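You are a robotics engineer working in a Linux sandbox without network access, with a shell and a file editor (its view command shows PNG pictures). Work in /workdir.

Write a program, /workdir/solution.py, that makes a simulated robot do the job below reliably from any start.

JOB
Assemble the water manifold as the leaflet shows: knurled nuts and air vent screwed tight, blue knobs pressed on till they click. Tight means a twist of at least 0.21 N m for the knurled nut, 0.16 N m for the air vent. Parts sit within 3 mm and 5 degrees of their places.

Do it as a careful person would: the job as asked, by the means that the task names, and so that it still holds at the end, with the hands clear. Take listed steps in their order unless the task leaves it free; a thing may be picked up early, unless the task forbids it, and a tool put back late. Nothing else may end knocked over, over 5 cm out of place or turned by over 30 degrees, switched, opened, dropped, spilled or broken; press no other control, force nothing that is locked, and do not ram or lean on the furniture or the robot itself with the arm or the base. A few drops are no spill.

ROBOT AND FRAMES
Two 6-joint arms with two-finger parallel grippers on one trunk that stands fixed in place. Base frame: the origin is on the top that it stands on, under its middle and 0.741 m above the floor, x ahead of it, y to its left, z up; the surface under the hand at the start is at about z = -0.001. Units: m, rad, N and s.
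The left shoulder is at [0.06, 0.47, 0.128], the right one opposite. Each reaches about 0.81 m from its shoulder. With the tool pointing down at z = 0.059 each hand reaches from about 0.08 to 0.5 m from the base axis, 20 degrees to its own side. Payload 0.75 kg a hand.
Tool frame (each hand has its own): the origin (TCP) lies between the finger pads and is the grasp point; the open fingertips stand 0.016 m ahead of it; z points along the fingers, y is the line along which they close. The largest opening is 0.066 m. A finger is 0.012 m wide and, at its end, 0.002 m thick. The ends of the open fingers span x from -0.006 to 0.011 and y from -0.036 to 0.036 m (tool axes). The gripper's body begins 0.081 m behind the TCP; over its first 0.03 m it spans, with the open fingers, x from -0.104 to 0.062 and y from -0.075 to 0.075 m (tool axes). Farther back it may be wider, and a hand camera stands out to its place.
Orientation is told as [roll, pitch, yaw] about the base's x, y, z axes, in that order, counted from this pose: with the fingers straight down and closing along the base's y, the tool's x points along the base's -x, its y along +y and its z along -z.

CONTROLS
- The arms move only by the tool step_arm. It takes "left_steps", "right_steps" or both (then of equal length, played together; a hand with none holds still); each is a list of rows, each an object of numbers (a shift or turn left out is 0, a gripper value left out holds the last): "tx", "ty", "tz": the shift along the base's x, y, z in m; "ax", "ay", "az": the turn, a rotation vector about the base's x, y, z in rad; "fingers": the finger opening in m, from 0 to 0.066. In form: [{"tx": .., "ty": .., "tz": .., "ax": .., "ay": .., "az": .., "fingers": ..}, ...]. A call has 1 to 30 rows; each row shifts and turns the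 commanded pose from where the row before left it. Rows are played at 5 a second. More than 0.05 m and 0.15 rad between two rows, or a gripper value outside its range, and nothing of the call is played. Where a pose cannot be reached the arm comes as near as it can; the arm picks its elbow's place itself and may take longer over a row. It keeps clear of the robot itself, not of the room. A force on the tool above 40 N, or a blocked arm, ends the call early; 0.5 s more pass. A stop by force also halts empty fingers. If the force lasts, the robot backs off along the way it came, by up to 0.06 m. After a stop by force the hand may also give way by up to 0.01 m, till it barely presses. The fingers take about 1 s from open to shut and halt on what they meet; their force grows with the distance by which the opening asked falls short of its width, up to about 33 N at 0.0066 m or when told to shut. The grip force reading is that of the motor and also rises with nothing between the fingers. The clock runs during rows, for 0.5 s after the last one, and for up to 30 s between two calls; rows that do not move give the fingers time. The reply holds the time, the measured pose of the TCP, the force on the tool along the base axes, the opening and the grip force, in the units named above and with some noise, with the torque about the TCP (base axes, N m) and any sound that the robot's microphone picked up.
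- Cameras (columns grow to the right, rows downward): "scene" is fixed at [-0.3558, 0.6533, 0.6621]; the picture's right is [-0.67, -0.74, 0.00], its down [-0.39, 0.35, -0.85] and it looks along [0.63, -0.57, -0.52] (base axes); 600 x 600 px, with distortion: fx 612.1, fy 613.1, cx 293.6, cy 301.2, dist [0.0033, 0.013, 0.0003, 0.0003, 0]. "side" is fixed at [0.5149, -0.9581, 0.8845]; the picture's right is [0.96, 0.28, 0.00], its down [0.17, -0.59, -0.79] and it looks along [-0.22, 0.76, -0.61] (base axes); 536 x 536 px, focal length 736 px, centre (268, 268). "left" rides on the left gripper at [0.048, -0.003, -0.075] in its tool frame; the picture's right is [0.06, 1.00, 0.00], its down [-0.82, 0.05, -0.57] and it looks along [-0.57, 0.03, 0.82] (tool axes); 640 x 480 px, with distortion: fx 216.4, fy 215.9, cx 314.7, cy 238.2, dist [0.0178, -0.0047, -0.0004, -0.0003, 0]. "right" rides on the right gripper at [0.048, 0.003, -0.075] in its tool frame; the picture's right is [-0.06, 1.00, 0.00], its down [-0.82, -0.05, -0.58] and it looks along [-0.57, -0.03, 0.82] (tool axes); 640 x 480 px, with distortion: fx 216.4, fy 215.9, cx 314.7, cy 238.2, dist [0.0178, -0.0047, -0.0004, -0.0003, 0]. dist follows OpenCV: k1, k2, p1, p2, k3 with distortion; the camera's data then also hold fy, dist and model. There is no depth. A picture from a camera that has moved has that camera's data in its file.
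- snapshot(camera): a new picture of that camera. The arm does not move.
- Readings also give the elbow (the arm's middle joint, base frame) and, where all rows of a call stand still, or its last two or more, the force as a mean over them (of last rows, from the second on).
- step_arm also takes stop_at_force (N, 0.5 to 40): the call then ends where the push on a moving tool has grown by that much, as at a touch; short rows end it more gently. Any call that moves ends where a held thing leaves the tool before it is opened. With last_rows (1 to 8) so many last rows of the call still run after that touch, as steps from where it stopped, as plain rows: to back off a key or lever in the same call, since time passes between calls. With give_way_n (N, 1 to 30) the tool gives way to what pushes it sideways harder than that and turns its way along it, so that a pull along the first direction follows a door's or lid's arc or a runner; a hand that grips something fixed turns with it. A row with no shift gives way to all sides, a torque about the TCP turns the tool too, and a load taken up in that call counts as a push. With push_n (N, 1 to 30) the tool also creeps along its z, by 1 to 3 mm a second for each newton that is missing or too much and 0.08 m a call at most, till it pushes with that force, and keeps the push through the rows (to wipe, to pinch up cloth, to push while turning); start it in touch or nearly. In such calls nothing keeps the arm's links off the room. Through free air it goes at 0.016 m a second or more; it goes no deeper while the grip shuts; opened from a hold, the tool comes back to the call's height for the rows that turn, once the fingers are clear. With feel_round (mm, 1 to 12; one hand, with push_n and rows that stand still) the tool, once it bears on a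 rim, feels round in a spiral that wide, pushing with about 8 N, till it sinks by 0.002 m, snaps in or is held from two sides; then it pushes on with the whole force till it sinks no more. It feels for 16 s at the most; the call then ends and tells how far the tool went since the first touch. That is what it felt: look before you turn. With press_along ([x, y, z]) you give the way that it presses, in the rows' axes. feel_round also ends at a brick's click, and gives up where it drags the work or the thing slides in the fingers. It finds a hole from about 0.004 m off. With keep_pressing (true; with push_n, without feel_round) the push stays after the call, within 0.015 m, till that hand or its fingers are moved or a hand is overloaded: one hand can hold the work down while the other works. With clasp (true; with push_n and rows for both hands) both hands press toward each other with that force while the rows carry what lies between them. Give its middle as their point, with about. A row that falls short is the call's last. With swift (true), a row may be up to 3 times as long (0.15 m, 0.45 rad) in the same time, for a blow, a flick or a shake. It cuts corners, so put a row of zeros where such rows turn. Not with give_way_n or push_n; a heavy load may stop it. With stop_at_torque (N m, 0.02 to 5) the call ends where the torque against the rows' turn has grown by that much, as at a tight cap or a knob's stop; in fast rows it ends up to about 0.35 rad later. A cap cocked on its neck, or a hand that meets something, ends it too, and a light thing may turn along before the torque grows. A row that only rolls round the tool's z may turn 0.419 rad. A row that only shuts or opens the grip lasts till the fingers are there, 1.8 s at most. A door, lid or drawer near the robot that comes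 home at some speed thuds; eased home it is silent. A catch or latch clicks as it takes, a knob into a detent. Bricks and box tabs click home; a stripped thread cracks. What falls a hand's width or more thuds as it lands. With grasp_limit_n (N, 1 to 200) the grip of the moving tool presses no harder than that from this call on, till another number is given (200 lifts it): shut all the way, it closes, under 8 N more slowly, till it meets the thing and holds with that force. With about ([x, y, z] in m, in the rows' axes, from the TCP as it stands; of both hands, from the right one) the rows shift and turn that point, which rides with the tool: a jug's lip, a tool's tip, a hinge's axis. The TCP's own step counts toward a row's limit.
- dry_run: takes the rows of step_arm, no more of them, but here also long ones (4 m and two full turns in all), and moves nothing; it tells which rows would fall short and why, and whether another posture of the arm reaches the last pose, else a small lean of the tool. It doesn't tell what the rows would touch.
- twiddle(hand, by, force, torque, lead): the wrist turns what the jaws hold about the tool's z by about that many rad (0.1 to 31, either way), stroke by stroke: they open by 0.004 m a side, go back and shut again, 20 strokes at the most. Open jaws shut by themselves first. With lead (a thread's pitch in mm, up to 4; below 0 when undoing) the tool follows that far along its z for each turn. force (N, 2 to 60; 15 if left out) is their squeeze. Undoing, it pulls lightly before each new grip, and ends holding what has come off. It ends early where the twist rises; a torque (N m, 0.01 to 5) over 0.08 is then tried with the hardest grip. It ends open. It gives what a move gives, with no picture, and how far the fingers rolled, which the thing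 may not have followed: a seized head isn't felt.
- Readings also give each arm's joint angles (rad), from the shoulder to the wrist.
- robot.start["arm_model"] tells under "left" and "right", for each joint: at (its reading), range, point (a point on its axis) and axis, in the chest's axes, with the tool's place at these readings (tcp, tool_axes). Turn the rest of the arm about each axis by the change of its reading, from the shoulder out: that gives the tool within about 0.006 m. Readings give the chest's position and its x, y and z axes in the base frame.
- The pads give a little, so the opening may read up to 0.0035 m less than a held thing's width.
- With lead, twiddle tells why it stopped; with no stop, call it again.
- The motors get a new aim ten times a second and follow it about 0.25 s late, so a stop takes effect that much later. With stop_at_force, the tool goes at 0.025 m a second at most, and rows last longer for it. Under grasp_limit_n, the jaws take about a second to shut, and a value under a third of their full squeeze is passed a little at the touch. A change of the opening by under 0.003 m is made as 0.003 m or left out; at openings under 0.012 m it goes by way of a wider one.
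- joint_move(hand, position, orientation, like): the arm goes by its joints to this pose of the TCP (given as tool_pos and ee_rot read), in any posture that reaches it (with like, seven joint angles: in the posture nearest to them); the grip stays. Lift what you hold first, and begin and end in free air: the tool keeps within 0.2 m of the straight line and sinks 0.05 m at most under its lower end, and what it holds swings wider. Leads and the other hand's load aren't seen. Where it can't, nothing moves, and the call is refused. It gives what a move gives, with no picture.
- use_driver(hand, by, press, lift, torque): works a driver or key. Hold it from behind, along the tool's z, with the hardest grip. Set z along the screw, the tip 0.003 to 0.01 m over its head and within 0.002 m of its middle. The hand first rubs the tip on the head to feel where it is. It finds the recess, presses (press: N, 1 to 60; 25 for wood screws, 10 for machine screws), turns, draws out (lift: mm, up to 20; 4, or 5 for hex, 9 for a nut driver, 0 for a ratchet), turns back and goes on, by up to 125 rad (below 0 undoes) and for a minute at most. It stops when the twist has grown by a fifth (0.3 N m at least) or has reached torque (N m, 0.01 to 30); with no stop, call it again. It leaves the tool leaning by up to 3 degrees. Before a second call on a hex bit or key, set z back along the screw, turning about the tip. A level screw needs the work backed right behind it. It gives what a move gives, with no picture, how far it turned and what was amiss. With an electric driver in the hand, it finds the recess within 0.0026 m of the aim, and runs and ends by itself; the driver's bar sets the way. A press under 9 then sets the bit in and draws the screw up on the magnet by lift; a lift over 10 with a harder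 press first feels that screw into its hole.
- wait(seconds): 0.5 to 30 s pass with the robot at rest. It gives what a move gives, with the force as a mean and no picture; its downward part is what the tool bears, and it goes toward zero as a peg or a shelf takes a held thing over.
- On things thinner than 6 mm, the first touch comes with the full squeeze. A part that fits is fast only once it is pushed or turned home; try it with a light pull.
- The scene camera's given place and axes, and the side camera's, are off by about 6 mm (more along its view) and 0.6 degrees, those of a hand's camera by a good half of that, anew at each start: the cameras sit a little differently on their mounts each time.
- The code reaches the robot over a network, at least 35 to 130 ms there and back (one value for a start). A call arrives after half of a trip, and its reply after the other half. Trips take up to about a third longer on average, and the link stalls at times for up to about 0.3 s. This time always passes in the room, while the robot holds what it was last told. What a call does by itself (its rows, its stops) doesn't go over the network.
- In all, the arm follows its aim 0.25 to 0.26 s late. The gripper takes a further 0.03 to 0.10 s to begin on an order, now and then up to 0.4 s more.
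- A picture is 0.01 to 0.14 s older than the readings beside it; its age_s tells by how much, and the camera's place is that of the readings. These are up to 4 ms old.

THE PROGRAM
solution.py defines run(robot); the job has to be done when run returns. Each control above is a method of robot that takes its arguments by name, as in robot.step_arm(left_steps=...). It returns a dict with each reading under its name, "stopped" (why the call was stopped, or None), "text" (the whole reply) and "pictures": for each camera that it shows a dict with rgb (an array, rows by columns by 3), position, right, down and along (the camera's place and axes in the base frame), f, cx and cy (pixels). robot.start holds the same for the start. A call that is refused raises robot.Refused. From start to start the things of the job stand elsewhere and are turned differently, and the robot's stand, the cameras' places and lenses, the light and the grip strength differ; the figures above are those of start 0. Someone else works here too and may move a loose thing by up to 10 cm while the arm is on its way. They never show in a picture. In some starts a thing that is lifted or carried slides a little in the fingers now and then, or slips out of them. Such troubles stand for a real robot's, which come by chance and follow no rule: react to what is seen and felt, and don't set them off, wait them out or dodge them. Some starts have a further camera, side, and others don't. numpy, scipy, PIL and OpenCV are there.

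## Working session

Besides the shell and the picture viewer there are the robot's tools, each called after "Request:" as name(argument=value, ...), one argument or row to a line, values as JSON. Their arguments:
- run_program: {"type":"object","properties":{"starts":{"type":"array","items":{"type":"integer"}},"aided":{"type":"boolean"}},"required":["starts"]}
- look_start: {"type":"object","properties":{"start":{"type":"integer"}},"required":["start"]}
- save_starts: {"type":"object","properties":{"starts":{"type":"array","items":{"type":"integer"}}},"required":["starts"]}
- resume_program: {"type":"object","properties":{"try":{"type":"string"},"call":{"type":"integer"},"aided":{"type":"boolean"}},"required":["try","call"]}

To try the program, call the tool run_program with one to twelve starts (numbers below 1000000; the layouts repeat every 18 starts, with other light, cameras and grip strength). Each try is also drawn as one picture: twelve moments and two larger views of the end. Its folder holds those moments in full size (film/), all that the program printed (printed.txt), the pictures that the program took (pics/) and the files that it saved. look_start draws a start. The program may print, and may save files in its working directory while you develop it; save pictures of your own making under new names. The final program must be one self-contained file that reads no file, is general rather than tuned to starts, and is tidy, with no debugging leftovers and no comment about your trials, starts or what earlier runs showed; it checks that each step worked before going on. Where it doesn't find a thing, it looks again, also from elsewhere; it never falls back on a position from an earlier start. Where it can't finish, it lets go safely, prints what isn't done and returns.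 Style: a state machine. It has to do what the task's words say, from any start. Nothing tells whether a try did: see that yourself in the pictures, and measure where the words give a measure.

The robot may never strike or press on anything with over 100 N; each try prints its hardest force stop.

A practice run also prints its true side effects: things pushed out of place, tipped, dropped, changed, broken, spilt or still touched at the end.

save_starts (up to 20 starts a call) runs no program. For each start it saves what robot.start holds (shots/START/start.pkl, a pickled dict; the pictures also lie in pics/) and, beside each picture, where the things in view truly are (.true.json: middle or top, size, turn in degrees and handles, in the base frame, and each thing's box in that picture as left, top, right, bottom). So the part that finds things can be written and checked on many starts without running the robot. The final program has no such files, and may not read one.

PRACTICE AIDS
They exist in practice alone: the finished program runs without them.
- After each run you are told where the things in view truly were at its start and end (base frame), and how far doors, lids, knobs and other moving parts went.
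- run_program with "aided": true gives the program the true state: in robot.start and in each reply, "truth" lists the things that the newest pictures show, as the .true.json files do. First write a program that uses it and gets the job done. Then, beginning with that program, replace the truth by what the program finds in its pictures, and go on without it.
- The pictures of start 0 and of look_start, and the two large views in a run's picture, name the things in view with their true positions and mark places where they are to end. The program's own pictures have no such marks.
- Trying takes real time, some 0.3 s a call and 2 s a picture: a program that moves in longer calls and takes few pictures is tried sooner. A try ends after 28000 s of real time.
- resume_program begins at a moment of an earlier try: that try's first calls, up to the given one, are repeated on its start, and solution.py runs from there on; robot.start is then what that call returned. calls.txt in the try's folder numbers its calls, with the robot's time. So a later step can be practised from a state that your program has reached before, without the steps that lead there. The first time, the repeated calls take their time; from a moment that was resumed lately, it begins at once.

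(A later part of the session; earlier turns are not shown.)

```bash
cd /workdir && cat src/a_geometry.py src/b_things.py
```

```text
import cv2
import numpy as np
from scipy.spatial.transform import Rotation

MM = 1e-3
DEG = np.pi / 180
EX, EY, EZ = np.eye(3)


# ---------------------------------------------------------------- poses

def unit(v):
    v = np.asarray(v, float)
    return v / np.maximum(np.linalg.norm(v, axis=-1, keepdims=True), 1e-12)


def length(v):
    return float(np.linalg.norm(v))


def turn(rotvec):
    rotvec = np.asarray(rotvec, float)
    return Rotation.from_rotvec(rotvec.reshape(-1, 3)).as_matrix().reshape(rotvec.shape + (3,))


def spin(axis, by):
    """The pose, or the poses, turned about the axis by that much."""
    return frame(turn(np.multiply.outer(by, axis)))


def turn_of(matrix):
    return Rotation.from_matrix(matrix).as_rotvec()


def swing(a, b):
    """The shortest rotation that takes direction a to direction b."""
    axis = np.cross(a, b)
    return turn(unit(axis) * np.arctan2(length(axis), np.dot(a, b)))


def angle(a, b):
    return float(np.arctan2(length(np.cross(a, b)), np.dot(a, b)))


def angle_about(axis, a, b):
    """The turn about the axis that takes direction a toward direction b."""
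    return np.arctan2(np.cross(a, b) @ axis, (a * b).sum(-1) - (a @ axis) * (b @ axis))


def wrap(a):
    return (a + np.pi) % (2 * np.pi) - np.pi


def frame(rotation=np.eye(3), origin=(0, 0, 0)):
    """A pose, or an array of poses."""
    pose = np.zeros(np.broadcast_shapes(np.shape(rotation)[:-2], np.shape(origin)[:-1]) + (4, 4))
    pose[..., :3, :3], pose[..., :3, 3], pose[..., 3, 3] = rotation, origin, 1
    return pose


def inverse(pose):
    return np.linalg.inv(pose)


def carry(pose, points):
    return np.asarray(points) @ pose[:3, :3].T + pose[:3, 3]


def shifted(pose, shift):
    return frame(origin=shift) @ pose


def nudged(pose, step):
    """The pose shifted by step[:3] and turned about its own origin by step[3:]."""
    return frame(turn(step[3:]) @ pose[:3, :3], pose[:3, 3] + step[:3])


def gap(start, end):
    """The step that nudges one pose onto another."""
    return np.r_[end[:3, 3] - start[:3, 3], turn_of(end[:3, :3] @ start[:3, :3].T)]


# ---------------------------------------------------------------- shapes

class Shape:
    """Edges (lines, circles, outlines of cylinders) and the cylinders that can hide them."""

    def __init__(self):
        self.lines, self.circles, self.walls, self.solids = [], [], [], []

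    def line(self, a, b, facing=(0, 0, 0), weight=1.0):
        self.lines.append((np.array(a, float), np.array(b, float), np.array(facing, float), weight))

    def circle(self, centre, axis, radius, weight=1.0):
        self.circles.append((np.array(centre, float), np.array(axis, float), radius, weight))

    def cylinder(self, a, b, radius, rims=(1.0, 1.0), wall=1.0):
        a, b = np.array(a, float), np.array(b, float)
        self.solids.append((a, b, radius))
        if wall:
            self.walls.append((a, b, radius, wall))
        for end, weight in zip((a, b), rims):
            if weight:
                self.circle(end, unit(b - a), radius, weight)

    def solids_at(self, pose):
        return [(carry(pose, a), carry(pose, b), r) for a, b, r in self.solids]

    def edges(self, eye, pitch, others=()):
        """Points, tangents and weights of the edges seen from the eye, about pitch rad apart."""
        segments = [(a, b, w) for a, b, facing, w in self.lines if np.dot(eye - a, facing) >= 0]
        for a, b, radius, w in self.walls:
            axis = unit(b - a)
            out = eye - a - axis * np.dot(eye - a, axis)
            if length(out) > 1.02 * radius:
                c = radius / length(out)
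                for sign in (-1, 1):
                    offset = radius * (c * unit(out) + sign * np.sqrt(1 - c * c) * np.cross(axis, unit(out)))
                    segments.append((a + offset, b + offset, w))
        points, tangents, weights = [], [], []
        for a, b, w in segments:
            n = max(1, round(angle(a - eye, b - eye) / pitch))
            points.append(a + np.outer((np.arange(n) + 0.5) / n, b - a))
            tangents.append(np.tile(unit(b - a), (n, 1)))
            weights.append(np.full(n, w))
        for centre, axis, radius, w in self.circles:
            n = int(np.clip(2 * np.pi * radius / length(centre - eye) / pitch, 8, 160))
            t = np.arange(n) * 2 * np.pi / n
            spokes = np.c_[np.cos(t), np.sin(t)] @ swing(EZ, axis)[:, :2].T
            points.append(centre + radius * spokes)
            tangents.append(np.cross(axis, spokes))
            weights.append(np.full(n, w))
        points, tangents, weights = map(np.concatenate, (points, tangents, weights))
        seen = ~hidden(points, eye, self.solids, -0.15 * MM) & ~hidden(points, eye, others, 1.5 * MM)
        return points[seen], tangents[seen], weights[seen]


def hidden(points, eye, solids, margin):
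    """Which points lie in or behind one of the cylinders, each grown by the margin."""
    if not len(solids):
        return np.zeros(len(points), bool)
    a, b, radius = (np.array(column) for column in zip(*solids))
    axis, height = unit(b - a), np.linalg.norm(b - a, axis=1)
    start, ray = eye - a, points - eye
    start_along, ray_along = (start * axis).sum(1), ray @ axis.T + 1e-12
    qa = np.maximum((ray * ray).sum(1)[:, None] - ray_along ** 2, 1e-14)
    qb = ray @ start.T - ray_along * start_along
    qc = (start * start).sum(1) - start_along ** 2 - (radius + margin) ** 2
    root = np.sqrt(np.maximum(qb * qb - qa * qc, 0))
    ends = (-margin - start_along) / ray_along, (height + margin - start_along) / ray_along
    enter = np.maximum(np.maximum((-qb - root) / qa, np.minimum(*ends)), 0)
    leave = np.minimum(np.minimum((-qb + root) / qa, np.maximum(*ends)), 1)
    return (enter < leave).any(1)
from a_geometry import *


# ---------------------------------------------------------------- what the things look like
# Board frame: origin in the middle of the board's top, x away from the robot, y to its left.

BOARD_HALF = np.array([150, 290]) * MM
TABLE_Z = -8 * MM
BAR_X, BAR_Z, PORT_Z = -70 * MM, 30 * MM, 64 * MM
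VALVE_PORTS = [np.array([BAR_X, y * MM, PORT_Z]) for y in (100, 40, -20, -80)]
VENT_PORT = np.array([BAR_X, -136 * MM, PORT_Z])
HOLDERS = np.array([(-99, 196, 0), (-41, 196, 0), (-99, 254, 0), (-41, 254, 0), (80, -240, 0)]) * MM


def mm(*values):
    return np.array(values, float) * MM


def board_shape():
    shape = Shape()
    corners = [mm(-150, -290, -1.4), mm(150, -290, -1.4), mm(150, 290, -1.4), mm(-150, 290, -1.4)]
    for a, b in zip(corners, corners[1:] + corners[:1]):
        for k in range(4):
            shape.line(a + (b - a) * k / 4, a + (b - a) * (k + 1) / 4)
    return shape


def bar_shape():
    """The bare manifold bar where it nominally stands."""
    shape = Shape()
    shape.cylinder(mm(-70, -152.2, 30), mm(-70, 122, 30), 18.15 * MM, rims=(1, 0))
    shape.cylinder(mm(-70, 122, 30), mm(-70, 138, 30), 22 * MM, rims=(0, 0), wall=0)
    shape.cylinder(mm(-70, 138, 30), mm(-70, 152.8, 30), 12.8 * MM, rims=(0, 1))
    for port in VALVE_PORTS + [VENT_PORT]:
        shape.cylinder(port - mm(0, 0, 14), port, 11 * MM, rims=(0, 1), wall=0)
        shape.circle(port, EZ, 8.6 * MM)
    for port in VALVE_PORTS:
        y = port[1] / MM
        shape.cylinder(mm(-87, y, 26.8), mm(-109.6, y, 26.8), 9.7 * MM, rims=(0, 0.5), wall=0.5)
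        label = [mm(-87.25, y - 13.2, 39.5), mm(-87.25, y + 13.2, 39.5),
                 mm(-82.3, y + 13.2, 44.8), mm(-82.3, y - 13.2, 44.8)]
        for a, b in zip(label, label[1:] + label[:1]):
            shape.line(a, b, facing=(-1, 0, 0.7))
    for y in (-108, 70):
        for side in (-1, 1):
            shape.line(mm(-116, y + side * 10.8, 3.6), mm(-85, y + side * 10.8, 3.6))
            shape.line(mm(-55, y + side * 10.8, 3.6), mm(-24, y + side * 10.8, 3.6))
            shape.line(mm(-70 + side * 49.8, y - 7, 3.6), mm(-70 + side * 49.8, y + 7, 3.6))
            shape.circle(mm(-70, y + side * 5.15, 30), EY, 19.35 * MM)
    return shape


def finger_shape(opening):
    """The straight edges of both fingers in the tool's frame."""
    edges = [((7.65, 0.1, 16.15), (-0.4, 0.15, 16.35)), ((-2.15, 0.35, 14.4), (-25.6, 6.9, -49.8)),
             ((8.5, 3.8, 14.45), (15.35, 19.45, -20.15)), ((9.6, 6.75, -41.35), (6.85, 4.8, -25.75)),
             ((10.85, 7.0, -43.7), (19.15, 7.95, -52.5)), ((11.9, 8.35, -55.2), (-0.85, 8.15, -55.25))]
    shape = Shape()
    for side in (-1, 1):
        for ends in edges:
            shape.line(*[(mm(*end) + EY * opening / 2) * [1, side, 1] for end in ends])
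    return shape


def finger_hulls(opening):
    """Corners of convex pieces that cover both fingers, in the tool's frame."""
    wedge = mm((8.7, 0, 16.3), (-1.4, 0, 16.4), (8.5, 2.5, 16), (-26, 7, -50), (-18, 7.5, -60), (15.5, 20, -21),
               (10, 7, -43), (-18, 30, -60))
    root = mm((10, 7, -43), (22, 7, -45), (27, 8, -53), (16, 9, -58), (-18, 8, -60), (-18, 9, -72),
              (17, 45, -30), (27, 45, -50), (-18, 45, -72))
    return [(hull + EY * opening / 2) * [1, side, 1] for hull in (wedge, root) for side in (-1, 1)]


class Kind:
    """A kind of round part: stacked cylinders (bottom, top, radius, colour) along its own z."""

    def __init__(self, name, count, stack, marks, grip_height, grip_width):
        self.name, self.count = name, count
        self.grip_height, self.grip_width = grip_height * MM, grip_width * MM
        self.height = max(top for _, top, _, _ in stack) * MM
        self.radius = max(radius for _, _, radius, _ in stack) * MM
        self.colours = [colour for *_, colour in stack]
        self.shape = Shape()
        for bottom, top, radius, _ in stack:
            self.shape.cylinder(mm(0, 0, bottom), mm(0, 0, top), radius * MM)
        for height, radius in marks:
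            self.shape.circle(mm(0, 0, height), EZ, radius * MM)


BOARD, BAR = board_shape(), bar_shape()
INSERT = Kind("valve insert", 4, [(0, 13, 6.8, "brass"), (13, 16, 10.8, "steel"), (16, 32, 6, "steel"),
                                  (32, 46, 3.9, "brass")], [], 19, 12)
NUT = Kind("knurled nut", 4, [(0, 16, 15.5, "brass")], [(16, 6.7)], 5, 31)
VENT = Kind("air vent", 1, [(0, 12, 7, "brass"), (12, 45, 14.7, "steel"), (45, 53, 5, "red")], [], 24, 30)
KNOB = Kind("valve knob", 4, [(0, 16, 18.3, "blue"), (16, 19, 15.5, "blue")], [(19, 9)], 5, 37)
KINDS = [INSERT, NUT, VENT, KNOB]
```

```bash
cd /workdir && cat src/c_vision.py
```

```text
from b_things import *


# ---------------------------------------------------------------- pictures

class Picture:
    """One picture with its lens; points are given in the camera's own frame."""

    def __init__(self, data):
        self.rgb = np.asarray(data["rgb"], np.float32) / 255
        self.height, self.width = self.rgb.shape[:2]
        self.focal = np.array([data["f"], data.get("fy", data["f"])], float)
        self.centre = np.array([data["cx"], data["cy"]], float) - 0.4
        self.dist = np.array(data.get("dist", np.zeros(5)), float)
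        axes = Rotation.from_matrix(np.c_[data["right"], data["down"], data["along"]]).as_matrix()
        self.told = frame(axes, data["position"])
        self.free = np.ones(self.rgb.shape[:2], np.float32)
        self.smooth = cv2.GaussianBlur(self.rgb, (0, 0), 0.7)
        self.contrast = self.smooth @ np.float32([[0.3, 0.6, 0.1], [0.5, -0.5, 0], [0.45, 0.45, -0.9]]).T

    def project(self, points):
        depth = np.maximum(points[..., 2], 1e-3)
        x, y = points[..., 0] / depth, points[..., 1] / depth
        k1, k2, p1, p2 = self.dist[:4]
        rr = np.minimum(x * x + y * y, 4.5)
        gain = 1 + k1 * rr + k2 * rr * rr + np.clip(2 * p1 * y + 2 * p2 * x, -0.02, 0.02)
        return np.stack([x * gain + p2 * rr, y * gain + p1 * rr], -1) * self.focal + self.centre

    def rays(self, pixels):
        pixels = np.asarray(pixels, float)
        rays = np.concatenate([(pixels - self.centre) / self.focal, np.ones(pixels.shape[:-1] + (1,))], -1)
        for _ in range(4):
            rays[..., :2] += (pixels - self.project(rays)) / self.focal
        return rays

    def cover(self, hulls):
        """Leaves out the pixels that these convex bodies hide."""
        covered = np.zeros(self.free.shape, np.uint8)
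        for hull in hulls:
            cv2.fillConvexPoly(covered, cv2.convexHull(np.round(self.project(hull)).astype(np.int32)), 1)
        self.free = self.free * (1 - cv2.dilate(covered, np.ones((7, 7))))

    @staticmethod
    def sample(image, pixels):
        """The image's values at the pixels, zero outside of it."""
        flat = np.clip(pixels, -9, 9999).astype(np.float32).reshape(-1, 2)
        padded = np.zeros(((len(flat) // 512 + 1) * 512, 2), np.float32)
        padded[:len(flat)] = flat
        values = cv2.remap(image, padded.reshape(-1, 512, 2), None, cv2.INTER_LINEAR)
        return values.reshape((-1,) + image.shape[2:])[:len(flat)].reshape(pixels.shape[:-1] + image.shape[2:])

    def colours(self):
        """Maps from 0 to 1 of how brassy, blue, red, light and grey each pixel is."""
        rgb = cv2.GaussianBlur(self.rgb, (0, 0), 1.0)
        few = rgb[::4, ::4].reshape(-1, 3)
        pale = few.min(1)
        rgb = rgb / np.median(few[pale >= np.percentile(pale, 90)], axis=0)
        r, g, b = cv2.split(rgb)
        top, low = rgb.max(2) + 0.06, rgb.min(2)
        plain = 1 - ramp(1 - (low + 0.06) / top, 0.25, 0.4)
        return {"brass": ramp((np.minimum(r, 1.5 * g) - b) / top, 0.15, 0.35) * ramp((g - b) / top, 0.04, 0.14),
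                "blue": ramp((b - r) / top, 0.25, 0.4) * ramp((b - g) / top, 0.06, 0.16),
                "red": ramp((r - g) / top, 0.2, 0.35) * (1 - ramp((g - b) / top, 0.06, 0.16)),
                "light": plain * ramp(g, 0.62, 0.8),
                "grey": plain * ramp(g, 0.12, 0.22) * (1 - ramp(g, 0.62, 0.8))}

    def steps_across(self, pixels, normals, reach, keep=3):
        """Offsets and strengths of the strongest colour steps along each normal."""
        offsets = np.arange(-reach - 1.5, reach + 1.6, 0.5)
        line = pixels[:, None] + offsets[:, None] * normals[:, None]
        along = (normals[:, ::-1] * [1, -1])[:, None]
        profile = sum(self.sample(self.contrast, line + k * along) for k in (-1, 0, 1)) / 3
        slope = np.linalg.norm(profile[:, 2:] - profile[:, :-2], axis=2)
        before, here, after = slope[:, :-2], slope[:, 1:-1], slope[:, 2:]
        usable = self.sample(self.free, line[:, 2:-2]) > 0.99
        peaks = np.where((here > before) & (here >= after) & usable, here, 0)
        place = offsets[2:-2] + 0.25 * np.clip((after - before) / np.maximum(2 * here - before - after, 1e-9), -1, 1)
        best = np.argsort(-peaks, axis=1)[:, :keep]
        return np.take_along_axis(place, best, 1), np.take_along_axis(peaks, best, 1)


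def ramp(x, low, high):
    return np.clip((x - low) / (high - low), 0, 1)


class Match:
    """The edges of a shape at a pose in the camera's frame, with the picture's steps near them."""

    def __init__(self, picture, shape, pose, reach, others=(), spacing=3.0):
        back = inverse(pose)
        others = [(carry(back, a), carry(back, b), r) for a, b, r in others]
        local, tangents, weights = shape.edges(back[:3, 3], spacing / picture.focal[0], others)
        points = carry(pose, local)
        pixels = picture.project(points)
        usable = (picture.sample(picture.free, pixels) > 0.99) & (points[:, 2] > 0.01)
        usable &= (pixels > 3).all(1) & (pixels < [picture.width - 4, picture.height - 4]).all(1)
        self.local, self.points = local[usable], points[usable]
        self.pixels, self.weights = pixels[usable], weights[usable]
        slopes = np.stack([picture.project(self.points + 1e-6 * e) - self.pixels for e in np.eye(3)], -1) * 1e6
        way = unit(np.einsum("nij,nj->ni", slopes, tangents[usable] @ pose[:3, :3].T))
        self.normals = way[:, ::-1] * [1, -1]
        self.pull = np.einsum("ni,nij->nj", self.normals, slopes)
        self.offsets, strength = picture.steps_across(self.pixels, self.normals, reach)
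        self.belief = ramp(strength, 0.012, 0.07)

    def rates(self, pivot):
        """Pixels that each edge moves for a shift, and for a turn about the pivot."""
        return np.c_[self.pull, np.cross(self.points - pivot, self.pull)]

    def nearest(self, moved, blur):
        """The likeliest step for each edge after it moved, and how well it agrees."""
        fit = self.belief * np.exp(-0.5 * ((self.offsets - moved[:, None]) / blur) ** 2)
        rows, best = np.arange(len(fit)), fit.argmax(1)
        return self.offsets[rows, best], fit[rows, best]


class Fit:
    """Fits a shape's pose in the camera's frame to a picture's edges.

    The guess is believed with the given information matrix, which counts shifts and turns about the
    pivot in the camera's axes.
    """

    def __init__(self, picture, shape, guess, information, pivot, others=(), start=None,
                 reaches=(8, 4, 2), spacing=3.0):
        base = frame(origin=pivot)
        relative = inverse(base) @ guess
        step = np.zeros(6) if start is None else gap(base, start @ inverse(relative))
        self.score, self.count, self.evidence = 0.0, 0, np.zeros((6, 6))
        for reach in reaches:
            self.match = match = Match(picture, shape, nudged(base, step) @ relative, reach, others, spacing)
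            if len(match.pixels) < 8:
                self.score = 0.0
                break
            rates, change = match.rates(pivot + step[:3]), np.zeros(6)
            for blur in np.geomspace(0.6 * reach, max(0.2 * reach, 0.55), 6):
                offsets, agree = match.nearest(rates @ change, blur)
                weighted = rates.T * (agree * match.weights / max(blur, 1.0) ** 2)
                self.evidence = weighted @ rates
                change = np.linalg.solve(self.evidence + information, weighted @ offsets - information @ step)
            step = step + change
            agree = match.nearest(rates @ change, 0.8)[1] * match.weights
            self.score, self.count = agree.sum() / match.weights.sum(), agree.sum()
        self.step, self.pose = step, nudged(base, step) @ relative


def bench_cues(colours, eye):
    """Points of the board's frame, each set with a map of how well a pixel suits it."""
    bar = [mm(-70 + x, y, 33) for y in range(-148, 150, 8) for x in (-8, 8)]
    bar += [port - mm(30, 0, 36) for port in VALVE_PORTS] * 4
    flat = mm(*[(x, y, 0) for x in np.linspace(-170, 170, 26) for y in np.linspace(-310, 310, 47)])
    flat = flat[~hidden(flat, eye, BAR.solids, 2 * MM)]
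    beyond = (abs(flat[:, :2]) - BOARD_HALF).max(1)
    telling = (beyond > -25 * MM) | hidden(flat, eye, BAR.solids, 20 * MM)
    return [(np.array(bar), 6 * colours["brass"] - 4.8),
            (flat[(beyond < 0) & telling], colours["grey"] - colours["light"] - colours["brass"] - 0.6),
            (flat[beyond > 0], colours["light"] - colours["grey"] - 0.6)]


def search_bench(picture, guess, spread, pivot, random, count=400):
    """The board's rough pose in the camera's frame, by colours, from a guess with that covariance."""
    cues = bench_cues(picture.colours(), inverse(guess)[:3, 3])
    middle, scatter, information = np.zeros(6), spread, np.linalg.inv(spread)
    for blur in (8, 6, 5, 4, 3, 2, 2):
        steps = random.multivariate_normal(middle, scatter, count)
        score = -0.5 * (steps @ information * steps).sum(1)
        for points, suits in cues:
            moved = (carry(guess, points) - pivot) @ turn(steps[:, 3:]).transpose(0, 2, 1) + pivot + steps[:, None, :3]
            score += picture.sample(cv2.GaussianBlur(suits * picture.free, (0, 0), blur), picture.project(moved)).sum(1)
        best = steps[np.argsort(-score)[:40]]
        scatter, middle = (best - middle).T @ (best - middle) / len(best), best.mean(0)
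    return nudged(frame(origin=pivot), middle) @ frame(origin=-pivot) @ guess


def spread_of(shift, tilt):
    """Covariance of a pose with these standard deviations (one value or three each)."""
    return np.diag(np.r_[np.broadcast_to(shift, 3), np.broadcast_to(tilt, 3)] ** 2)
```

```bash
cd /workdir && cat src/e_arm.py
```

```text
from c_vision import *


# ---------------------------------------------------------------- arms

TOOL_DOWN = np.diag([-1.0, 1.0, -1.0])
TIP = 16 * MM
WIDE_OPEN = 66 * MM
JOINTS = [0, 1, 3, 4, 5, 6]
ROW_KEYS = ("tx", "ty", "tz", "ax", "ay", "az")


class Trouble(Exception):
    """A step did not work out."""


class Linkage:
    """Forward and inverse kinematics of one arm in the base frame."""

    def __init__(self, model, chest):
        self.at = np.array(model["at"])[JOINTS]
        self.limits = np.array(model["range"])[JOINTS]
        self.axes = unit(np.array(model["axis"])[JOINTS])
        self.points = np.array(model["point"])[JOINTS] + chest
        self.tool = frame(Rotation.from_matrix(np.array(model["tool_axes"]).T).as_matrix(), model["tcp"] + chest)
        self.shoulder, self.wrist = self.points[1], carry(inverse(self.tool), self.points[4])
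        self.roll_sign = np.sign(self.axes[5] @ self.tool[:3, 2])

    def motion(self, changes, first=0):
        """How the links behind some joints move when these turn by the changes."""
        motion = np.eye(4)
        for axis, point, change in zip(self.axes[first:], self.points[first:], changes):
            motion = motion @ frame(origin=point) @ spin(axis, change) @ frame(origin=-point)
        return motion

    def pose(self, q):
        return self.motion((q - self.at).T) @ self.tool

    def rough_solve(self, goal):
        """Joint angles with the elbow up and the wrist unflipped, NaN where the goal is too far."""
        axes = self.axes
        upper, fore = self.points[2] - self.shoulder, self.points[4] - self.points[2]
        reach = goal[..., :3, :3] @ self.wrist + goal[..., :3, 3] - self.shoulder
        waist = angle_about(axes[0], upper + fore, reach)
        reach = np.einsum("...ji,...j->...i", spin(axes[0], waist)[..., :3, :3], reach)
        cosine = ((reach ** 2).sum(-1) - upper @ upper - fore @ fore) / (2 * length(upper) * length(fore))
        bend = angle_about(axes[2], upper, fore)
        elbow = np.sign(bend) * np.arccos(np.clip(cosine, -1, 1)) - bend
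        lift = angle_about(axes[1], upper + spin(axes[2], elbow)[..., :3, :3] @ fore, reach)
        rest = inverse(self.motion([waist, lift, elbow])) @ goal @ inverse(self.tool)
        pointing, bend = rest[..., :3, :3] @ axes[5], angle_about(axes[4], axes[3], axes[5])
        nod = np.sign(bend) * np.arccos(np.clip(pointing @ axes[3], -1, 1)) - bend
        twist = angle_about(axes[3], spin(axes[4], nod)[..., :3, :3] @ axes[5], pointing)
        rest = inverse(self.motion([twist, nod], 3)) @ rest
        roll = angle_about(axes[5], axes[4], rest[..., :3, :3] @ axes[4])
        q = wrap(self.at + np.stack([waist, lift, elbow, twist, nod, roll], -1))
        return np.where((cosine < 0.995)[..., None], q, np.nan)

    def solve(self, goal):
        q = self.rough_solve(goal)
        return q if np.isnan(q).any() else self.rough_solve(goal @ inverse(self.pose(q)) @ goal)

    def allows(self, q, margin):
        return ((q > self.limits[:, 0] + margin) & (q < self.limits[:, 1] - margin)).all(-1)


class Arm:
    """One arm. Its poses are true poses in the board's frame.

    The hand camera's pictures teach it the joints' zero errors, the camera's seat and the places of the
    board and the bar, and its commands lead the joints by the play that their friction takes up.
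    """

    PIVOT = np.array([0, 0, 0.1])

    def __init__(self, link, side):
        start = link.robot.start
        self.link, self.side, self.sign = link, side, 1 if side == "left" else -1
        self.linkage = Linkage(start["arm_model"][side], np.array(start["chest position"]))
        self.aim, self.extra_lead = None, np.zeros((2, 6))
        self.first_mount = inverse(self.linkage.pose(self.q)) @ Picture(start["pictures"][side]).told
        self.first_board = np.eye(4)
        self.errors = np.zeros(21)
        self.doubt = np.diag(np.r_[[0.8 * DEG] * 3, [2.5 * DEG] * 3, [4 * MM] * 3, [0.3 * DEG] * 3,
                                   mm(20, 20, 8), [0.05 * DEG] * 2, 3 * DEG, 1 * MM, 1 * MM, 0.3 * DEG] ** 2)
        self.random = np.random.default_rng(0)

    def reading(self, name):
        return np.array(self.link.reply[f"{self.side}_{name}"])

    def mount_with(self, errors):
        """The camera in the tool's frame."""
        return self.first_mount @ nudged(np.eye(4), errors[6:12])

    def board_with(self, errors):
        """The board in the base frame."""
        return nudged(self.first_board, errors[12:18])

    @staticmethod
    def bar_with(errors):
        """How the bar has moved from its nominal place on the board."""
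        return frame(turn(errors[20] * EZ), [BAR_X + errors[18], errors[19], 0]) @ frame(origin=-BAR_X * EX)

    q = property(lambda self: self.reading("joint angles")[JOINTS])
    opening = property(lambda self: float(self.reading("width")))
    mount = property(lambda self: self.mount_with(self.errors))
    board = property(lambda self: self.board_with(self.errors))
    bar = property(lambda self: self.bar_with(self.errors))
    pose = property(lambda self: self.pose_at(self.q))

    def pose_at(self, q):
        return inverse(self.board) @ self.linkage.pose(q + self.errors[:6])

    def rough_joints(self, goals):
        return self.linkage.rough_solve(self.board @ goals) - self.errors[:6]

    def joints_for(self, goals):
        q = self.linkage.solve(self.board @ goals) - self.errors[:6]
        if not self.linkage.allows(q, 0.01).all():
            raise Trouble(f"the {self.side} arm cannot reach there")
        return q

    # ---- seeing

    def tool_in_camera(self, errors):
        return inverse(self.mount_with(errors))

    def board_in_camera(self, errors):
        return self.tool_in_camera(errors) @ inverse(self.linkage.pose(self.q + errors[:6])) @ self.board_with(errors)

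    def bar_in_camera(self, errors):
        return self.board_in_camera(errors) @ self.bar_with(errors)

    def expect(self, seen, noise):
        """What the camera should see, how that follows the errors, and its covariance."""
        guess, base = seen(self.errors), frame(origin=self.PIVOT)
        rates = np.array([gap(base, seen(self.errors + 1e-5 * e) @ inverse(guess) @ base) for e in np.eye(21)]).T * 1e5
        return guess, rates, rates @ self.doubt @ rates.T + noise

    def learn(self, fit, rates, spread):
        gain = self.doubt @ rates.T @ np.linalg.inv(spread)
        left = np.linalg.inv(np.linalg.inv(spread) + fit.evidence)
        self.errors = self.errors + gain @ fit.step
        self.doubt = self.doubt - gain @ (spread - left) @ gain.T

    def doubt_bar(self, shift):
        self.doubt[18:, 18:] += np.diag([shift, shift, shift / 0.15]) ** 2

    def see_fingers(self, picture):
        """Finds the camera's seat from the fingers' outline."""
        guess, rates, spread = self.expect(self.tool_in_camera, spread_of(0.25 * MM, 0.1 * DEG))
        starts = [guess] + [shifted(guess, sign * 4 * MM * e) for e in np.eye(3) for sign in (-1, 1)]
        fit = max((Fit(picture, finger_shape(self.opening), guess, np.linalg.inv(spread), self.PIVOT, start=start,
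                       reaches=(16, 10, 6, 3, 2)) for start in starts), key=lambda f: f.count)
        if fit.score > 0.6:
            self.learn(fit, rates, spread)
        return fit.score > 0.6

    def see(self, picture, shape, seen, others, least=40):
        """Fits the board or the bar to the picture and learns from it; the fit, or None if it is poor."""
        guess, rates, spread = self.expect(seen, spread_of(0.5 * MM, 0.12 * DEG))
        starts = [guess]
        if np.trace(spread[:3, :3]) > (5 * MM) ** 2:
            if shape is BOARD:
                return None
            starts += [search_bench(picture, guess, 2 * spread, self.PIVOT, self.random) for _ in range(3)]
        fit = max((Fit(picture, shape, guess, np.linalg.inv(spread), self.PIVOT,
                       [(carry(start, a), carry(start, b), r) for a, b, r in others], start, reaches=(7, 4, 2))
                   for start in starts), key=lambda f: f.count)
        picture.fits.append(fit)  # DEV
        log("  see", self.side, "bar" if shape is BAR else "board", "%.2f n %d" % (fit.score, fit.count), fmt(fit.step))  # DEV
        if fit.score < 0.5 or fit.count < least:
            return None
        self.learn(fit, rates, spread)
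        return fit

    def snapshot(self):
        picture = self.link.picture(self.side)
        picture.fits = []  # DEV
        picture.cover([carry(inverse(self.mount), hull) for hull in finger_hulls(self.opening)])
        return picture

    def find_board(self):
        """Searches a new picture for the bar on its board, anywhere before the robot."""
        picture = self.snapshot()
        view = inverse(self.linkage.pose(self.q) @ self.mount)
        guess, axes = view @ frame(origin=0.3 * EX), np.kron(np.eye(2), view[:3, :3])
        spread = axes @ spread_of(mm(80, 100, 10), np.array([3, 3, 20]) * DEG) @ axes.T
        for _ in range(4):
            found = inverse(view) @ search_bench(picture, guess, spread, guess[:3, 3], self.random, 1500)
            self.first_board = shifted(spin(EZ, angle_about(EZ, EX, found[:3, 0])), found[:3, 3] * [1, 1, 0])
            if self.see(picture, BAR, self.bar_in_camera, (), 150):
                return True
        self.first_board = np.eye(4)
        return False

    def look(self, others=()):
        """A picture that knows its pose, and the bar's place if it shows the bar."""
        picture = self.snapshot()
        fit = self.see(picture, BAR, self.bar_in_camera, others)
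        self.see(picture, BOARD, self.board_in_camera, list(others) + BAR.solids)
        picture.camera = self.pose @ self.mount
        picture.bar = fit and picture.camera @ fit.pose
        return picture

    # ---- moving

    def take_aim(self, aim):
        """Sets the commanded joint angles outright."""
        pose = self.linkage.pose(aim)
        self.link.call("joint_move", hand=self.side, position=pose[:3, 3].tolist(), like=np.insert(aim, 2, 0).tolist(),
                       orientation=Rotation.from_matrix(pose[:3, :3] @ TOOL_DOWN).as_euler("xyz").tolist())
        self.aim = aim

    def command(self, aims, pace=0.149, **options):
        """Plays commanded joint angles; tells why they were cut short, or None."""
        if self.aim is None:
            self.take_aim(self.q)
        poses, rows = self.linkage.pose(np.vstack([self.aim, aims])), []
        for step in map(gap, poses, poses[1:]):
            pieces = int(max(length(step[:3]) / 0.049, length(step[3:]) / pace)) + 1
            rows += [dict(zip(ROW_KEYS, (step / pieces).tolist()))] * pieces
        for first in range(0, len(rows), 30):
            reply = self.link.call("step_arm", **{self.side + "_steps": rows[first:first + 30]}, **options)
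            if reply["stopped"] or "out of reach" in reply["text"]:
                self.aim = self.q if reply["stopped"] else None
                return reply["stopped"] or "out of reach"
        self.aim = self.q if "push_n" in options else aims[-1]
        return None

    def leads(self, q):
        """How far each joint's command has to lead for the joint to turn down, and to turn up."""
        stretch = length((carry(self.linkage.pose(q), self.linkage.wrist) - self.linkage.shoulder)[:2])
        return np.array([[-2, -16 - 55 * stretch, -10, -2.5, -4, -2], [2, -4, 4, 2.5, 4, 2]]) * 1e-3 + self.extra_lead

    def follow(self, path):
        """Moves the joints through a list of angles."""
        start = previous = self.q
        lead, last_way, aims = np.zeros(6) if self.aim is None else self.aim - start, np.zeros(6), []
        for q in path:
            way = np.sign(q - previous) * (abs(q - previous) > 1e-3)
            lead = np.select([way < 0, way > 0], self.leads(q), lead)
            previous, last_way = np.where(way, q, previous), np.where(way, way, last_way)
            aims.append(q + lead)
        stopped = self.command(aims + aims[-1:])
        if stopped:
            raise Trouble(f"the {self.side} arm did not get through ({stopped})")
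        note("move", (self.side, start, path[-1], self.q, self.aim, last_way, len(path)))  # DEV
        if abs(path[-1] - start).max() < 0.12:
            learnt = 0.4 * np.clip(path[-1] - self.q, -5e-3, 5e-3) * [last_way < 0, last_way > 0]
            self.extra_lead = np.clip(self.extra_lead + learnt, -0.012, 0.012)

    def glide(self, goal, pace=25 * MM):
        """Moves the tool straight to the goal, easing in and out."""
        start = self.pose
        step = gap(start, goal)
        count = max(length(step[:3]) / pace, length(step[3:]) / 0.14)
        self.follow(self.joints_for(np.array([nudged(start, step * t) for t in eased(count)])))

    def settle(self, goal, side=0.7 * MM, tries=6):
        """Corrects till the fingertips are that near the goal's; the wrist alone takes up small errors."""
        tip = frame(origin=TIP * EZ)
        for _ in range(tries):
            error = gap(self.pose @ tip, goal @ tip)
            log("    settle", fmt(error))  # DEV
            if not -1.5 * MM < error[2] < 2.5 * MM or length(error[3:]) > 1.3 * DEG or length(error[:2]) > 3 * MM:
                self.glide(goal)
            elif length(error[:2]) > side:
                weights = np.array([1, 1, 0.3, 0.02, 0.02, 0.02])
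                rates = np.array([gap(self.pose @ tip, self.pose_at(self.q + 1e-4 * e) @ tip) for e in np.eye(6)[3:]])
                change = np.linalg.lstsq((rates * weights).T * 1e4, error * weights, rcond=None)[0]
                self.follow([self.q + np.r_[0, 0, 0, change]])
            else:
                return True
        return False

    def grip(self, opening, force=200):
        self.link.call("step_arm", **{self.side + "_steps": [{"fingers": float(opening)}]}, grasp_limit_n=force)


def eased(count):
    """Fractions of a way, gentle at both ends and nowhere farther apart than one in count."""
    t = np.linspace(0, 1, int(1.5 * count) + 2)[1:]
    return t * t * (3 - 2 * t)


class Link:
    """The way to the robot; keeps its latest readings."""

    def __init__(self, robot):
        self.robot, self.reply = robot, robot.start

    def call(self, name, **arguments):
        try:
            self.reply = getattr(self.robot, name)(**arguments)
        except self.robot.Refused as refusal:
            raise Trouble(f"{name} was refused: {refusal}") from refusal
        return self.reply

    def picture(self, camera):
        return Picture(self.robot.snapshot(camera=camera)["pictures"][camera])
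```

```bash
cd /workdir && cat exp/s1.py devhooks.py build.py ana.py layouts.py; cat exp/m4.py; cat exp/ba.py
```

```text
MAXCALLS=200; MAXSECS=900
def run(robot):
    link=Link(robot); arms=[Arm(link,h) for h in('left','right')]
    def go(a,x,y,z,yaw,lean=0):
        q=a.linkage.solve(shifted(spin(EZ,a.sign*yaw*DEG)@spin(EY,lean*DEG)@frame(TOOL_DOWN),[x,a.sign*y,z]))
        a.follow(a.q+np.outer(eased(abs(q-a.q).max()/.11),q-a.q))
    go(arms[1],.25,.42,.25,-30)
    for a in arms:
        go(a,.22,.12,.22,0); log('fingers',a.see_fingers(link.picture(a.side))); t=_time.process_time(); ok=a.find_board(); log('board',ok,_time.process_time()-t)
        for v in ((.25,.13,.2,-70),(.16,.15,.2,0),(.02,.2,.2,0),(.29,.17,.2,0),(.42,.17,.2,0),(.25,.33,.2,-90)):
            go(a,*v); p=a.look(); note('cam',(a.side,p.camera,a.mount))
        log('result',a.side,fmt(gap(true_parts()[0],a.board)),(a.errors[:6]/DEG).round(1),fmt(a.errors[18:]))
        for k in range(3):
            r=(.3,.43,.54)[k]; t=a.random.uniform(.5,.9); g=inverse(a.board)@frame(TOOL_DOWN,a.linkage.shoulder*[1,1,0]+[r*np.cos(t),-a.sign*r*np.sin(t),.105])
            a.glide(shifted(g,.05*EZ),.04); a.glide(shifted(g,.025*EZ),.02); a.glide(shifted(g,.005*EZ),.012); a.glide(g); a.settle(g); a.glide(shifted(g,.015*EZ),.012)
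        go(a,.25,.42,.25,-30)
import pickle as _pickle, time as _time, os as _os
np.set_printoptions(precision=4,suppress=True,linewidth=170)
LOGF=None; RB=None; QUIET=False; MAXCALLS=2600; MAXSECS=1800; _T0=_time.time()
class Logged:
    def __init__(s,robot):
        s._r=robot; s.start=robot.start; s.Refused=robot.Refused; s._f=open('log.pkl','wb'); s._n=0; s.last=robot.start; s.truth=robot.start.get('truth')
        s._put('start',{},robot.start)
    def _put(s,name,kw,r):
        d={k:v for k,v in r.items() if k!='pictures'}
        d['pictures']={c:{k:v for k,v in p.items() if k!='rgb'} for c,p in r.get('pictures',{}).items()}
        _pickle.dump((s._n,name,kw,d),s._f); s._f.flush()
    def note(s,tag,data):
        _pickle.dump((s._n,'note',tag,data),s._f); s._f.flush()
    def __getattr__(s,name):
        def call(**kw):
            s._n+=1
            if s._n>MAXCALLS or _time.time()-_T0>MAXSECS: print('WATCHDOG',s._n,flush=True); _os._exit(3)
            r=getattr(s._r,name)(**kw); s._put(name,kw,r); s.truth=r.get('truth')
            if 'left_tool_pos' in r: s.last=r
            ex={k:v for k,v in r.items() if not k.startswith(('left_','right_','chest')) and 'joints allow' not in k and k not in('text','truth','pictures','time','taken') and v is not None}
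            if ex: log('   >',name,str(ex)[:300])
            return r
        return call
def log(*a):
    if LOGF: print(RB._n,*a,file=LOGF)
    elif not QUIET: print(*a)
def note(tag,data):
    if RB: RB.note(tag,data)
def fmt(v):
    v=np.asarray(v); return '['+' '.join('%.1f'%x for x in v[:3]/MM)+(' | '+' '.join('%.1f'%x for x in v[3:]/DEG) if len(v)>3 else '')+']'
def sketch(pic,fits=None,sc=1,crop=None):
    crop=[0,0,pic.width,pic.height] if crop is None else [max(0,int(v)) for v in crop]
    im=(pic.rgb[crop[1]:crop[3],crop[0]:crop[2],::-1]*255).astype(np.uint8)
    if not im.size: return np.zeros((9,9,3),np.uint8)
    im=cv2.resize(im,None,fx=sc,fy=sc,interpolation=cv2.INTER_CUBIC)
    for f in (getattr(pic,'fits',[]) if fits is None else fits):
        m=getattr(f,'match',f)
        if not len(m.pixels): continue
        for p,w in zip(m.pixels,m.nearest(np.zeros(len(m.pixels)),0.8)[1]):
            x,y=np.round((p-crop[:2]+.5)*sc-.5).astype(int); cv2.circle(im,(x,y),int(sc>2),(0,255,0) if w>.3 else (0,0,255),-1)
    return im
def keep(pic,tag,crop=(215,95,415,295),sc=2):
    if LOGF:
        _os.makedirs('dbg',exist_ok=True); cv2.imwrite('dbg/%04d_%s.jpg'%(RB._n,tag.replace(' ','_')),sketch(pic,None,sc,crop),[1,92])
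def true_parts(truth=None):
    b=[t for t in RB.start['truth'] if t['name']=='water manifold board'][0]
    B=frame(turn(EZ*(b['yaw']+90)*DEG),b['centre'])
    return B,[(t['name'],carry(inverse(B),t['centre']),t.get('tilt'),t.get('yaw')) for t in (truth or RB.truth)]
#!/usr/bin/env python3
"""build.py [final | main.py]: joins src/*.py into solution.py; lines marked '# DEV' are dropped from the final one."""
import sys,glob,re
arg=sys.argv[1] if len(sys.argv)>1 else ''
text=''
for f in sorted(glob.glob('/workdir/src/[a-z]_*.py')):
    s=re.sub(r'^from [a-z]_\w+ import \*\n','',open(f).read(),flags=re.M)
    text+=('\n\n' if text else '')+s.strip('\n')+'\n'
if arg=='final':
    text=''.join(l for l in text.splitlines(True) if not l.rstrip().endswith('# DEV'))
else:
    text+='\n\n'+open('/workdir/devhooks.py').read()
    if arg: text+='\n\n'+open(arg).read()
    text+='\n\n_run=run\ndef run(robot):\n    global RB,LOGF\n    LOGF=open("dev.txt","w",buffering=1); RB=Logged(robot); _run(RB)\n'
    open('/workdir/sol_dev.py','w').write(text)
open('/workdir/solution.py','w').write(text); compile(text,'solution.py','exec'); print(len(text.splitlines()),'lines')
import pickle,glob,os,cv2,numpy as np
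from scipy.spatial.transform import Rotation as Rot
np.set_printoptions(precision=4,suppress=True,linewidth=170)
def readlog(d):
    out=[]
    with open(d+'/log.pkl','rb') as f:
        while True:
            try: out.append(pickle.load(f))
            except Exception: break
    return out
def shots(d):
    """list of dict(n, cam, pic(with file), state)"""
    L=readlog(d); files=sorted([f for f in glob.glob(d+'/pics/*.png') if not os.path.basename(f).startswith('000_')],key=lambda f:int(os.path.basename(f).split('_')[0]))
    out=[];state=None;k=0
    for n,name,kw,r in L:
        if name=='note': continue
        if 'left_tool_pos' in r: state=r
        if name=='snapshot':
            if k>=len(files): break
            assert files[k].endswith(kw['camera']+'.png'),(files[k],kw)
            out.append(dict(n=n,cam=kw['camera'],pic=dict(r['pictures'][kw['camera']]),file=files[k],state=state,truth=r.get('truth'))); k+=1
    return L[0][3],out
def load(s):
    p=dict(s['pic']); p['rgb']=cv2.imread(s['file'])[:,:,::-1].copy(); return p
def T4(R,p):
    T=np.eye(4);T[:3,:3]=R;T[:3,3]=p;return T
def board_true(truth):
    b=[t for t in truth if t['name']=='water manifold board'][0]
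    return T4(Rot.from_euler('z',b['yaw']+90,degrees=True).as_matrix(),b['centre'])
def camT(p): return T4(Rot.from_matrix(np.c_[p['right'],p['down'],p['along']]).as_matrix(),p['position'])
def proj(p,T,P):
    X=(P-T[:3,3])@T[:3,:3]; x=X[...,0]/X[...,2]; y=X[...,1]/X[...,2]; k1,k2,p1,p2,k3=p.get('dist',[0]*5); r=x*x+y*y; g=1+k1*r+k2*r*r
    return np.stack([p['f']*(x*g+2*p1*x*y+p2*(r+2*x*x))+p['cx'],p.get('fy',p['f'])*(y*g+p1*(r+2*y*y)+2*p2*x*y)+p['cy']],-1)
def ortho(p,T,z,xr,yr,res,grid=0.01):
    X,Y=np.meshgrid(np.arange(*xr,res),np.arange(*yr,res),indexing='ij')
    uv=proj(p,T,np.stack([X,Y,X*0+z],-1)).astype(np.float32)
    im=cv2.remap(p['rgb'][:,:,::-1].copy(),uv[...,0],uv[...,1],cv2.INTER_CUBIC)
    for y in np.arange(np.ceil(yr[0]/grid),yr[1]/grid):
        c=int(round((y*grid-yr[0])/res))
        for x in np.arange(np.ceil(xr[0]/grid),xr[1]/grid):
            r=int(round((x*grid-xr[0])/res)); cv2.circle(im,(c,r),1,(0,0,255),-1)
            if y==np.ceil(yr[0]/grid) and x%2==0: cv2.putText(im,'%d'%round(x*grid*1000),(c,r),0,0.4,(0,0,255))
        if y%2==0: cv2.putText(im,'%d'%round(y*grid*1000),(c-10,12),0,0.4,(0,0,255))
    return im
import json,glob,pickle,numpy as np,cv2
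def truth(s):
    out=[]
    for f in sorted(glob.glob(f'shots/{s}/pics/*.true.json')):
        for t in json.load(open(f))['things']:
            if not any(o['name']==t['name'] and o['centre']==t['centre'] for o in out): out.append(t)
    return out
if __name__=='__main__':
  for s in range(18):
    T=truth(s)
    st=pickle.load(open(f'shots/{s}/start.pkl','rb'))
    print('==',s,st['left_tool_pos'],st['right_tool_pos'],st['pictures']['scene']['position'],st['pictures']['scene']['f'],st['pictures']['side']['position'],st['pictures']['left']['f'], st['pictures']['scene']['rgb'].shape)
    for n in sorted(set(t['name'] for t in T)):
        print('  ',n,[(t['centre'],t.get('yaw'),t.get('tilt')) if n in('air vent','manifold bar','water manifold board','water manifold leaflet') or t.get('tilt') else t['centre'] for t in T if t['name']==n], '')
MAXCALLS=330; MAXSECS=1000
def down(yaw=0,pitch=0): return turn(EZ*yaw*DEG)@turn(EY*pitch*DEG)@TOOL_DOWN
def run(robot):
    link=Link(robot); B,parts=true_parts(robot.start['truth']); arms={h:Arm(link,h,B) for h in('left','right')}
    vent=[p for p in parts if p[0]==VENT.name and not p[2]]
    a=arms['right' if vent else 'left']; sg=-1 if vent else 1; h=a.side; nominal=VENT_PORT if vent else VALVE_PORTS[0]
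    rnd=np.random.default_rng(int(abs(B[0,3]*1e4+B[1,3]*1e5))); light=float(rnd.choice([6,9,12])); log('light',light)
    for hh,s in (('left',1),('right',-1)): arms[hh].glide(frame(down(),[-.03,s*.3,.2]),.045)
    a.see_fingers(link.picture(h))
    for y,z,yaw,p in ((.12,.2,0,15),(.1,.15,-sg*60,0)): a.glide(frame(down(yaw,p),[-.04,sg*y,z]),.045); a.look()
    def say(tag,extra=''): r=link.reply; log(tag,fmt(a.pose[:3,3]),'w%.1f'%(a.opening/MM),r[h+'_contact_force'],'T%.2f'%a.twist,'t%d'%r['time'],extra)
    def status(tag,kind):
        pic=link.picture(h); keep(pic,tag); T=true_parts()[1]
        c=min([p for p in T if p[0]==kind.name] or [('',EZ,0,0)],key=lambda p:length(p[1]-nominal)); b=[p for p in T if p[0]=='manifold bar'][0]
        say('*'+tag,'part %s %s bar %s'%(fmt(c[1]),c[2:],fmt(b[1])))
    def push(n,rows=6,**kw): a.command([STILL]*rows,push_n=n,**kw); say('push%d'%n,kw)
    def roll(by,pace=.4,**kw):
        q=a.q; s=a.roll(by,pace,**kw); say('roll %.2f'%by,((a.q-q)*1e3).round().astype(int)); return s
    def bring(kind,dx,over,touch):
        c=min([p[1] for p in parts if p[0]==kind.name and not p[2] and abs(p[1][0])<.13 and abs(p[1][1])<.27],key=lambda c:length(c-[.03,sg*.2,0]))
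        g=frame(down(),[c[0]+dx,c[1],kind.grip_height+TIP])
        a.glide(shifted(g,.12*EZ),.045); a.grip(kind.grip_width+.018); a.glide(shifted(g,.05*EZ)); pic=a.look(); V=inverse(pic.camera)
        c=min([p[1] for p in true_parts()[1] if p[0]==kind.name],key=lambda p:length(p-c))
        P=frame(origin=[c[0],c[1],0]); R=np.kron(np.eye(2),V[:3,:3]); inf=R@np.linalg.inv(spread_of(mm(3,3,.2),.2*DEG))@R.T
        P=pic.camera@Fit(pic,kind.shape,V@P,inf,carry(V,c),spacing=2).pose
        g[:2,3]=P[:2,3]+[dx,0]; a.glide(shifted(g,.025*EZ),.02); a.glide(shifted(g,.006*EZ),.012); a.glide(g); a.settle(g); a.grip(0); held=inverse(a.pose)@P; held[1,3]=0
        a.glide(shifted(g,.12*EZ)); a.glide(frame(origin=nominal+.06*EZ)@inverse(held),.04); a.glide(frame(origin=nominal+(over+.006)*EZ)@inverse(held))
        pic=a.look(kind.shape.solids_at(a.pose@held)); port=carry(pic.bar,nominal); t=rnd.uniform(0,7); off=np.array([np.cos(t),np.sin(t),0])*.0012
        g=frame(origin=port+off+over*EZ)@inverse(held); a.glide(g); a.settle(g)
        a.glide(shifted(g,(touch-over)*EZ),.006); status('near',kind); return port,held
    def leave(kind): a.grip(kind.grip_width+.012); say('open'); a.glide(shifted(a.pose,.07*EZ)); status('left',kind); a.roll((.9-a.q[5])*a.roll_sign)
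    def screw(kind,port,held):
        a.grip(0,light)
        for stroke in range(8):
            z=a.pose[2,3]; s=roll(2.7-a.q[5]*a.roll_sign,.3,stop_at_torque=.12,push_n=2); status('stroke',kind)
            if s: break
            g=a.pose; a.grip(kind.grip_width+.01); say('opened'); roll(-2.7-a.q[5]*a.roll_sign)
            R=a.pose[:3,:3]; a.settle(frame(swing(R[:,2],-EZ)@R,[*port[:2],g[2,3]]),.001,tries=3); a.grip(0,light)
        a.grip(0)
        for T in (.15,.15,.15,.15):
            roll(.15,.01,stop_at_torque=T); status('tight',kind)
        for k in range(12):
            roll(.012)
            if k%4==3: status('more',kind)
            if a.twist>.75: break
    if vent:
        port,held=bring(VENT,0,.004,0); push(4); push(4,feel_round=3); status('in',VENT); screw(VENT,port,held); leave(VENT); return
    port,held=bring(INSERT,.002,.004,-.001); push(4); push(24,feel_round=3); status('in',INSERT); push(1); leave(INSERT)
    port,held=bring(NUT,0,.037,.012); push(3,10); push(3,feel_round=2); status('in',NUT); screw(NUT,port,held); leave(NUT)
from bm import *
from scipy.spatial import cKDTree
import a_geometry
def param_rates(build,G,keys,m,pose,pic,spacing=3.0,cache={}):
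    eye=inverse(pose)[:3,3]; J=np.zeros((len(m.local),len(keys))); old=a_geometry.hidden
    a_geometry.hidden=lambda p,*a:np.zeros(len(p),bool)
    P0=build(G).edges(eye,spacing/pic.focal[0])[0]; idx=cKDTree(P0).query(m.local)[1]
    for j,k in enumerate(keys):
        key=(tuple(G.items()),k)
        if key not in cache: cache[key]=build(dict(G,**{k:G[k]+1e-4}))
        P=cache[key].edges(eye,spacing/pic.focal[0])[0]
        if len(P)==len(P0): J[:,j]=(((P-P0)[idx]@pose[:3,:3].T)*m.pull).sum(1)*1e4
    a_geometry.hidden=old
    return J
```

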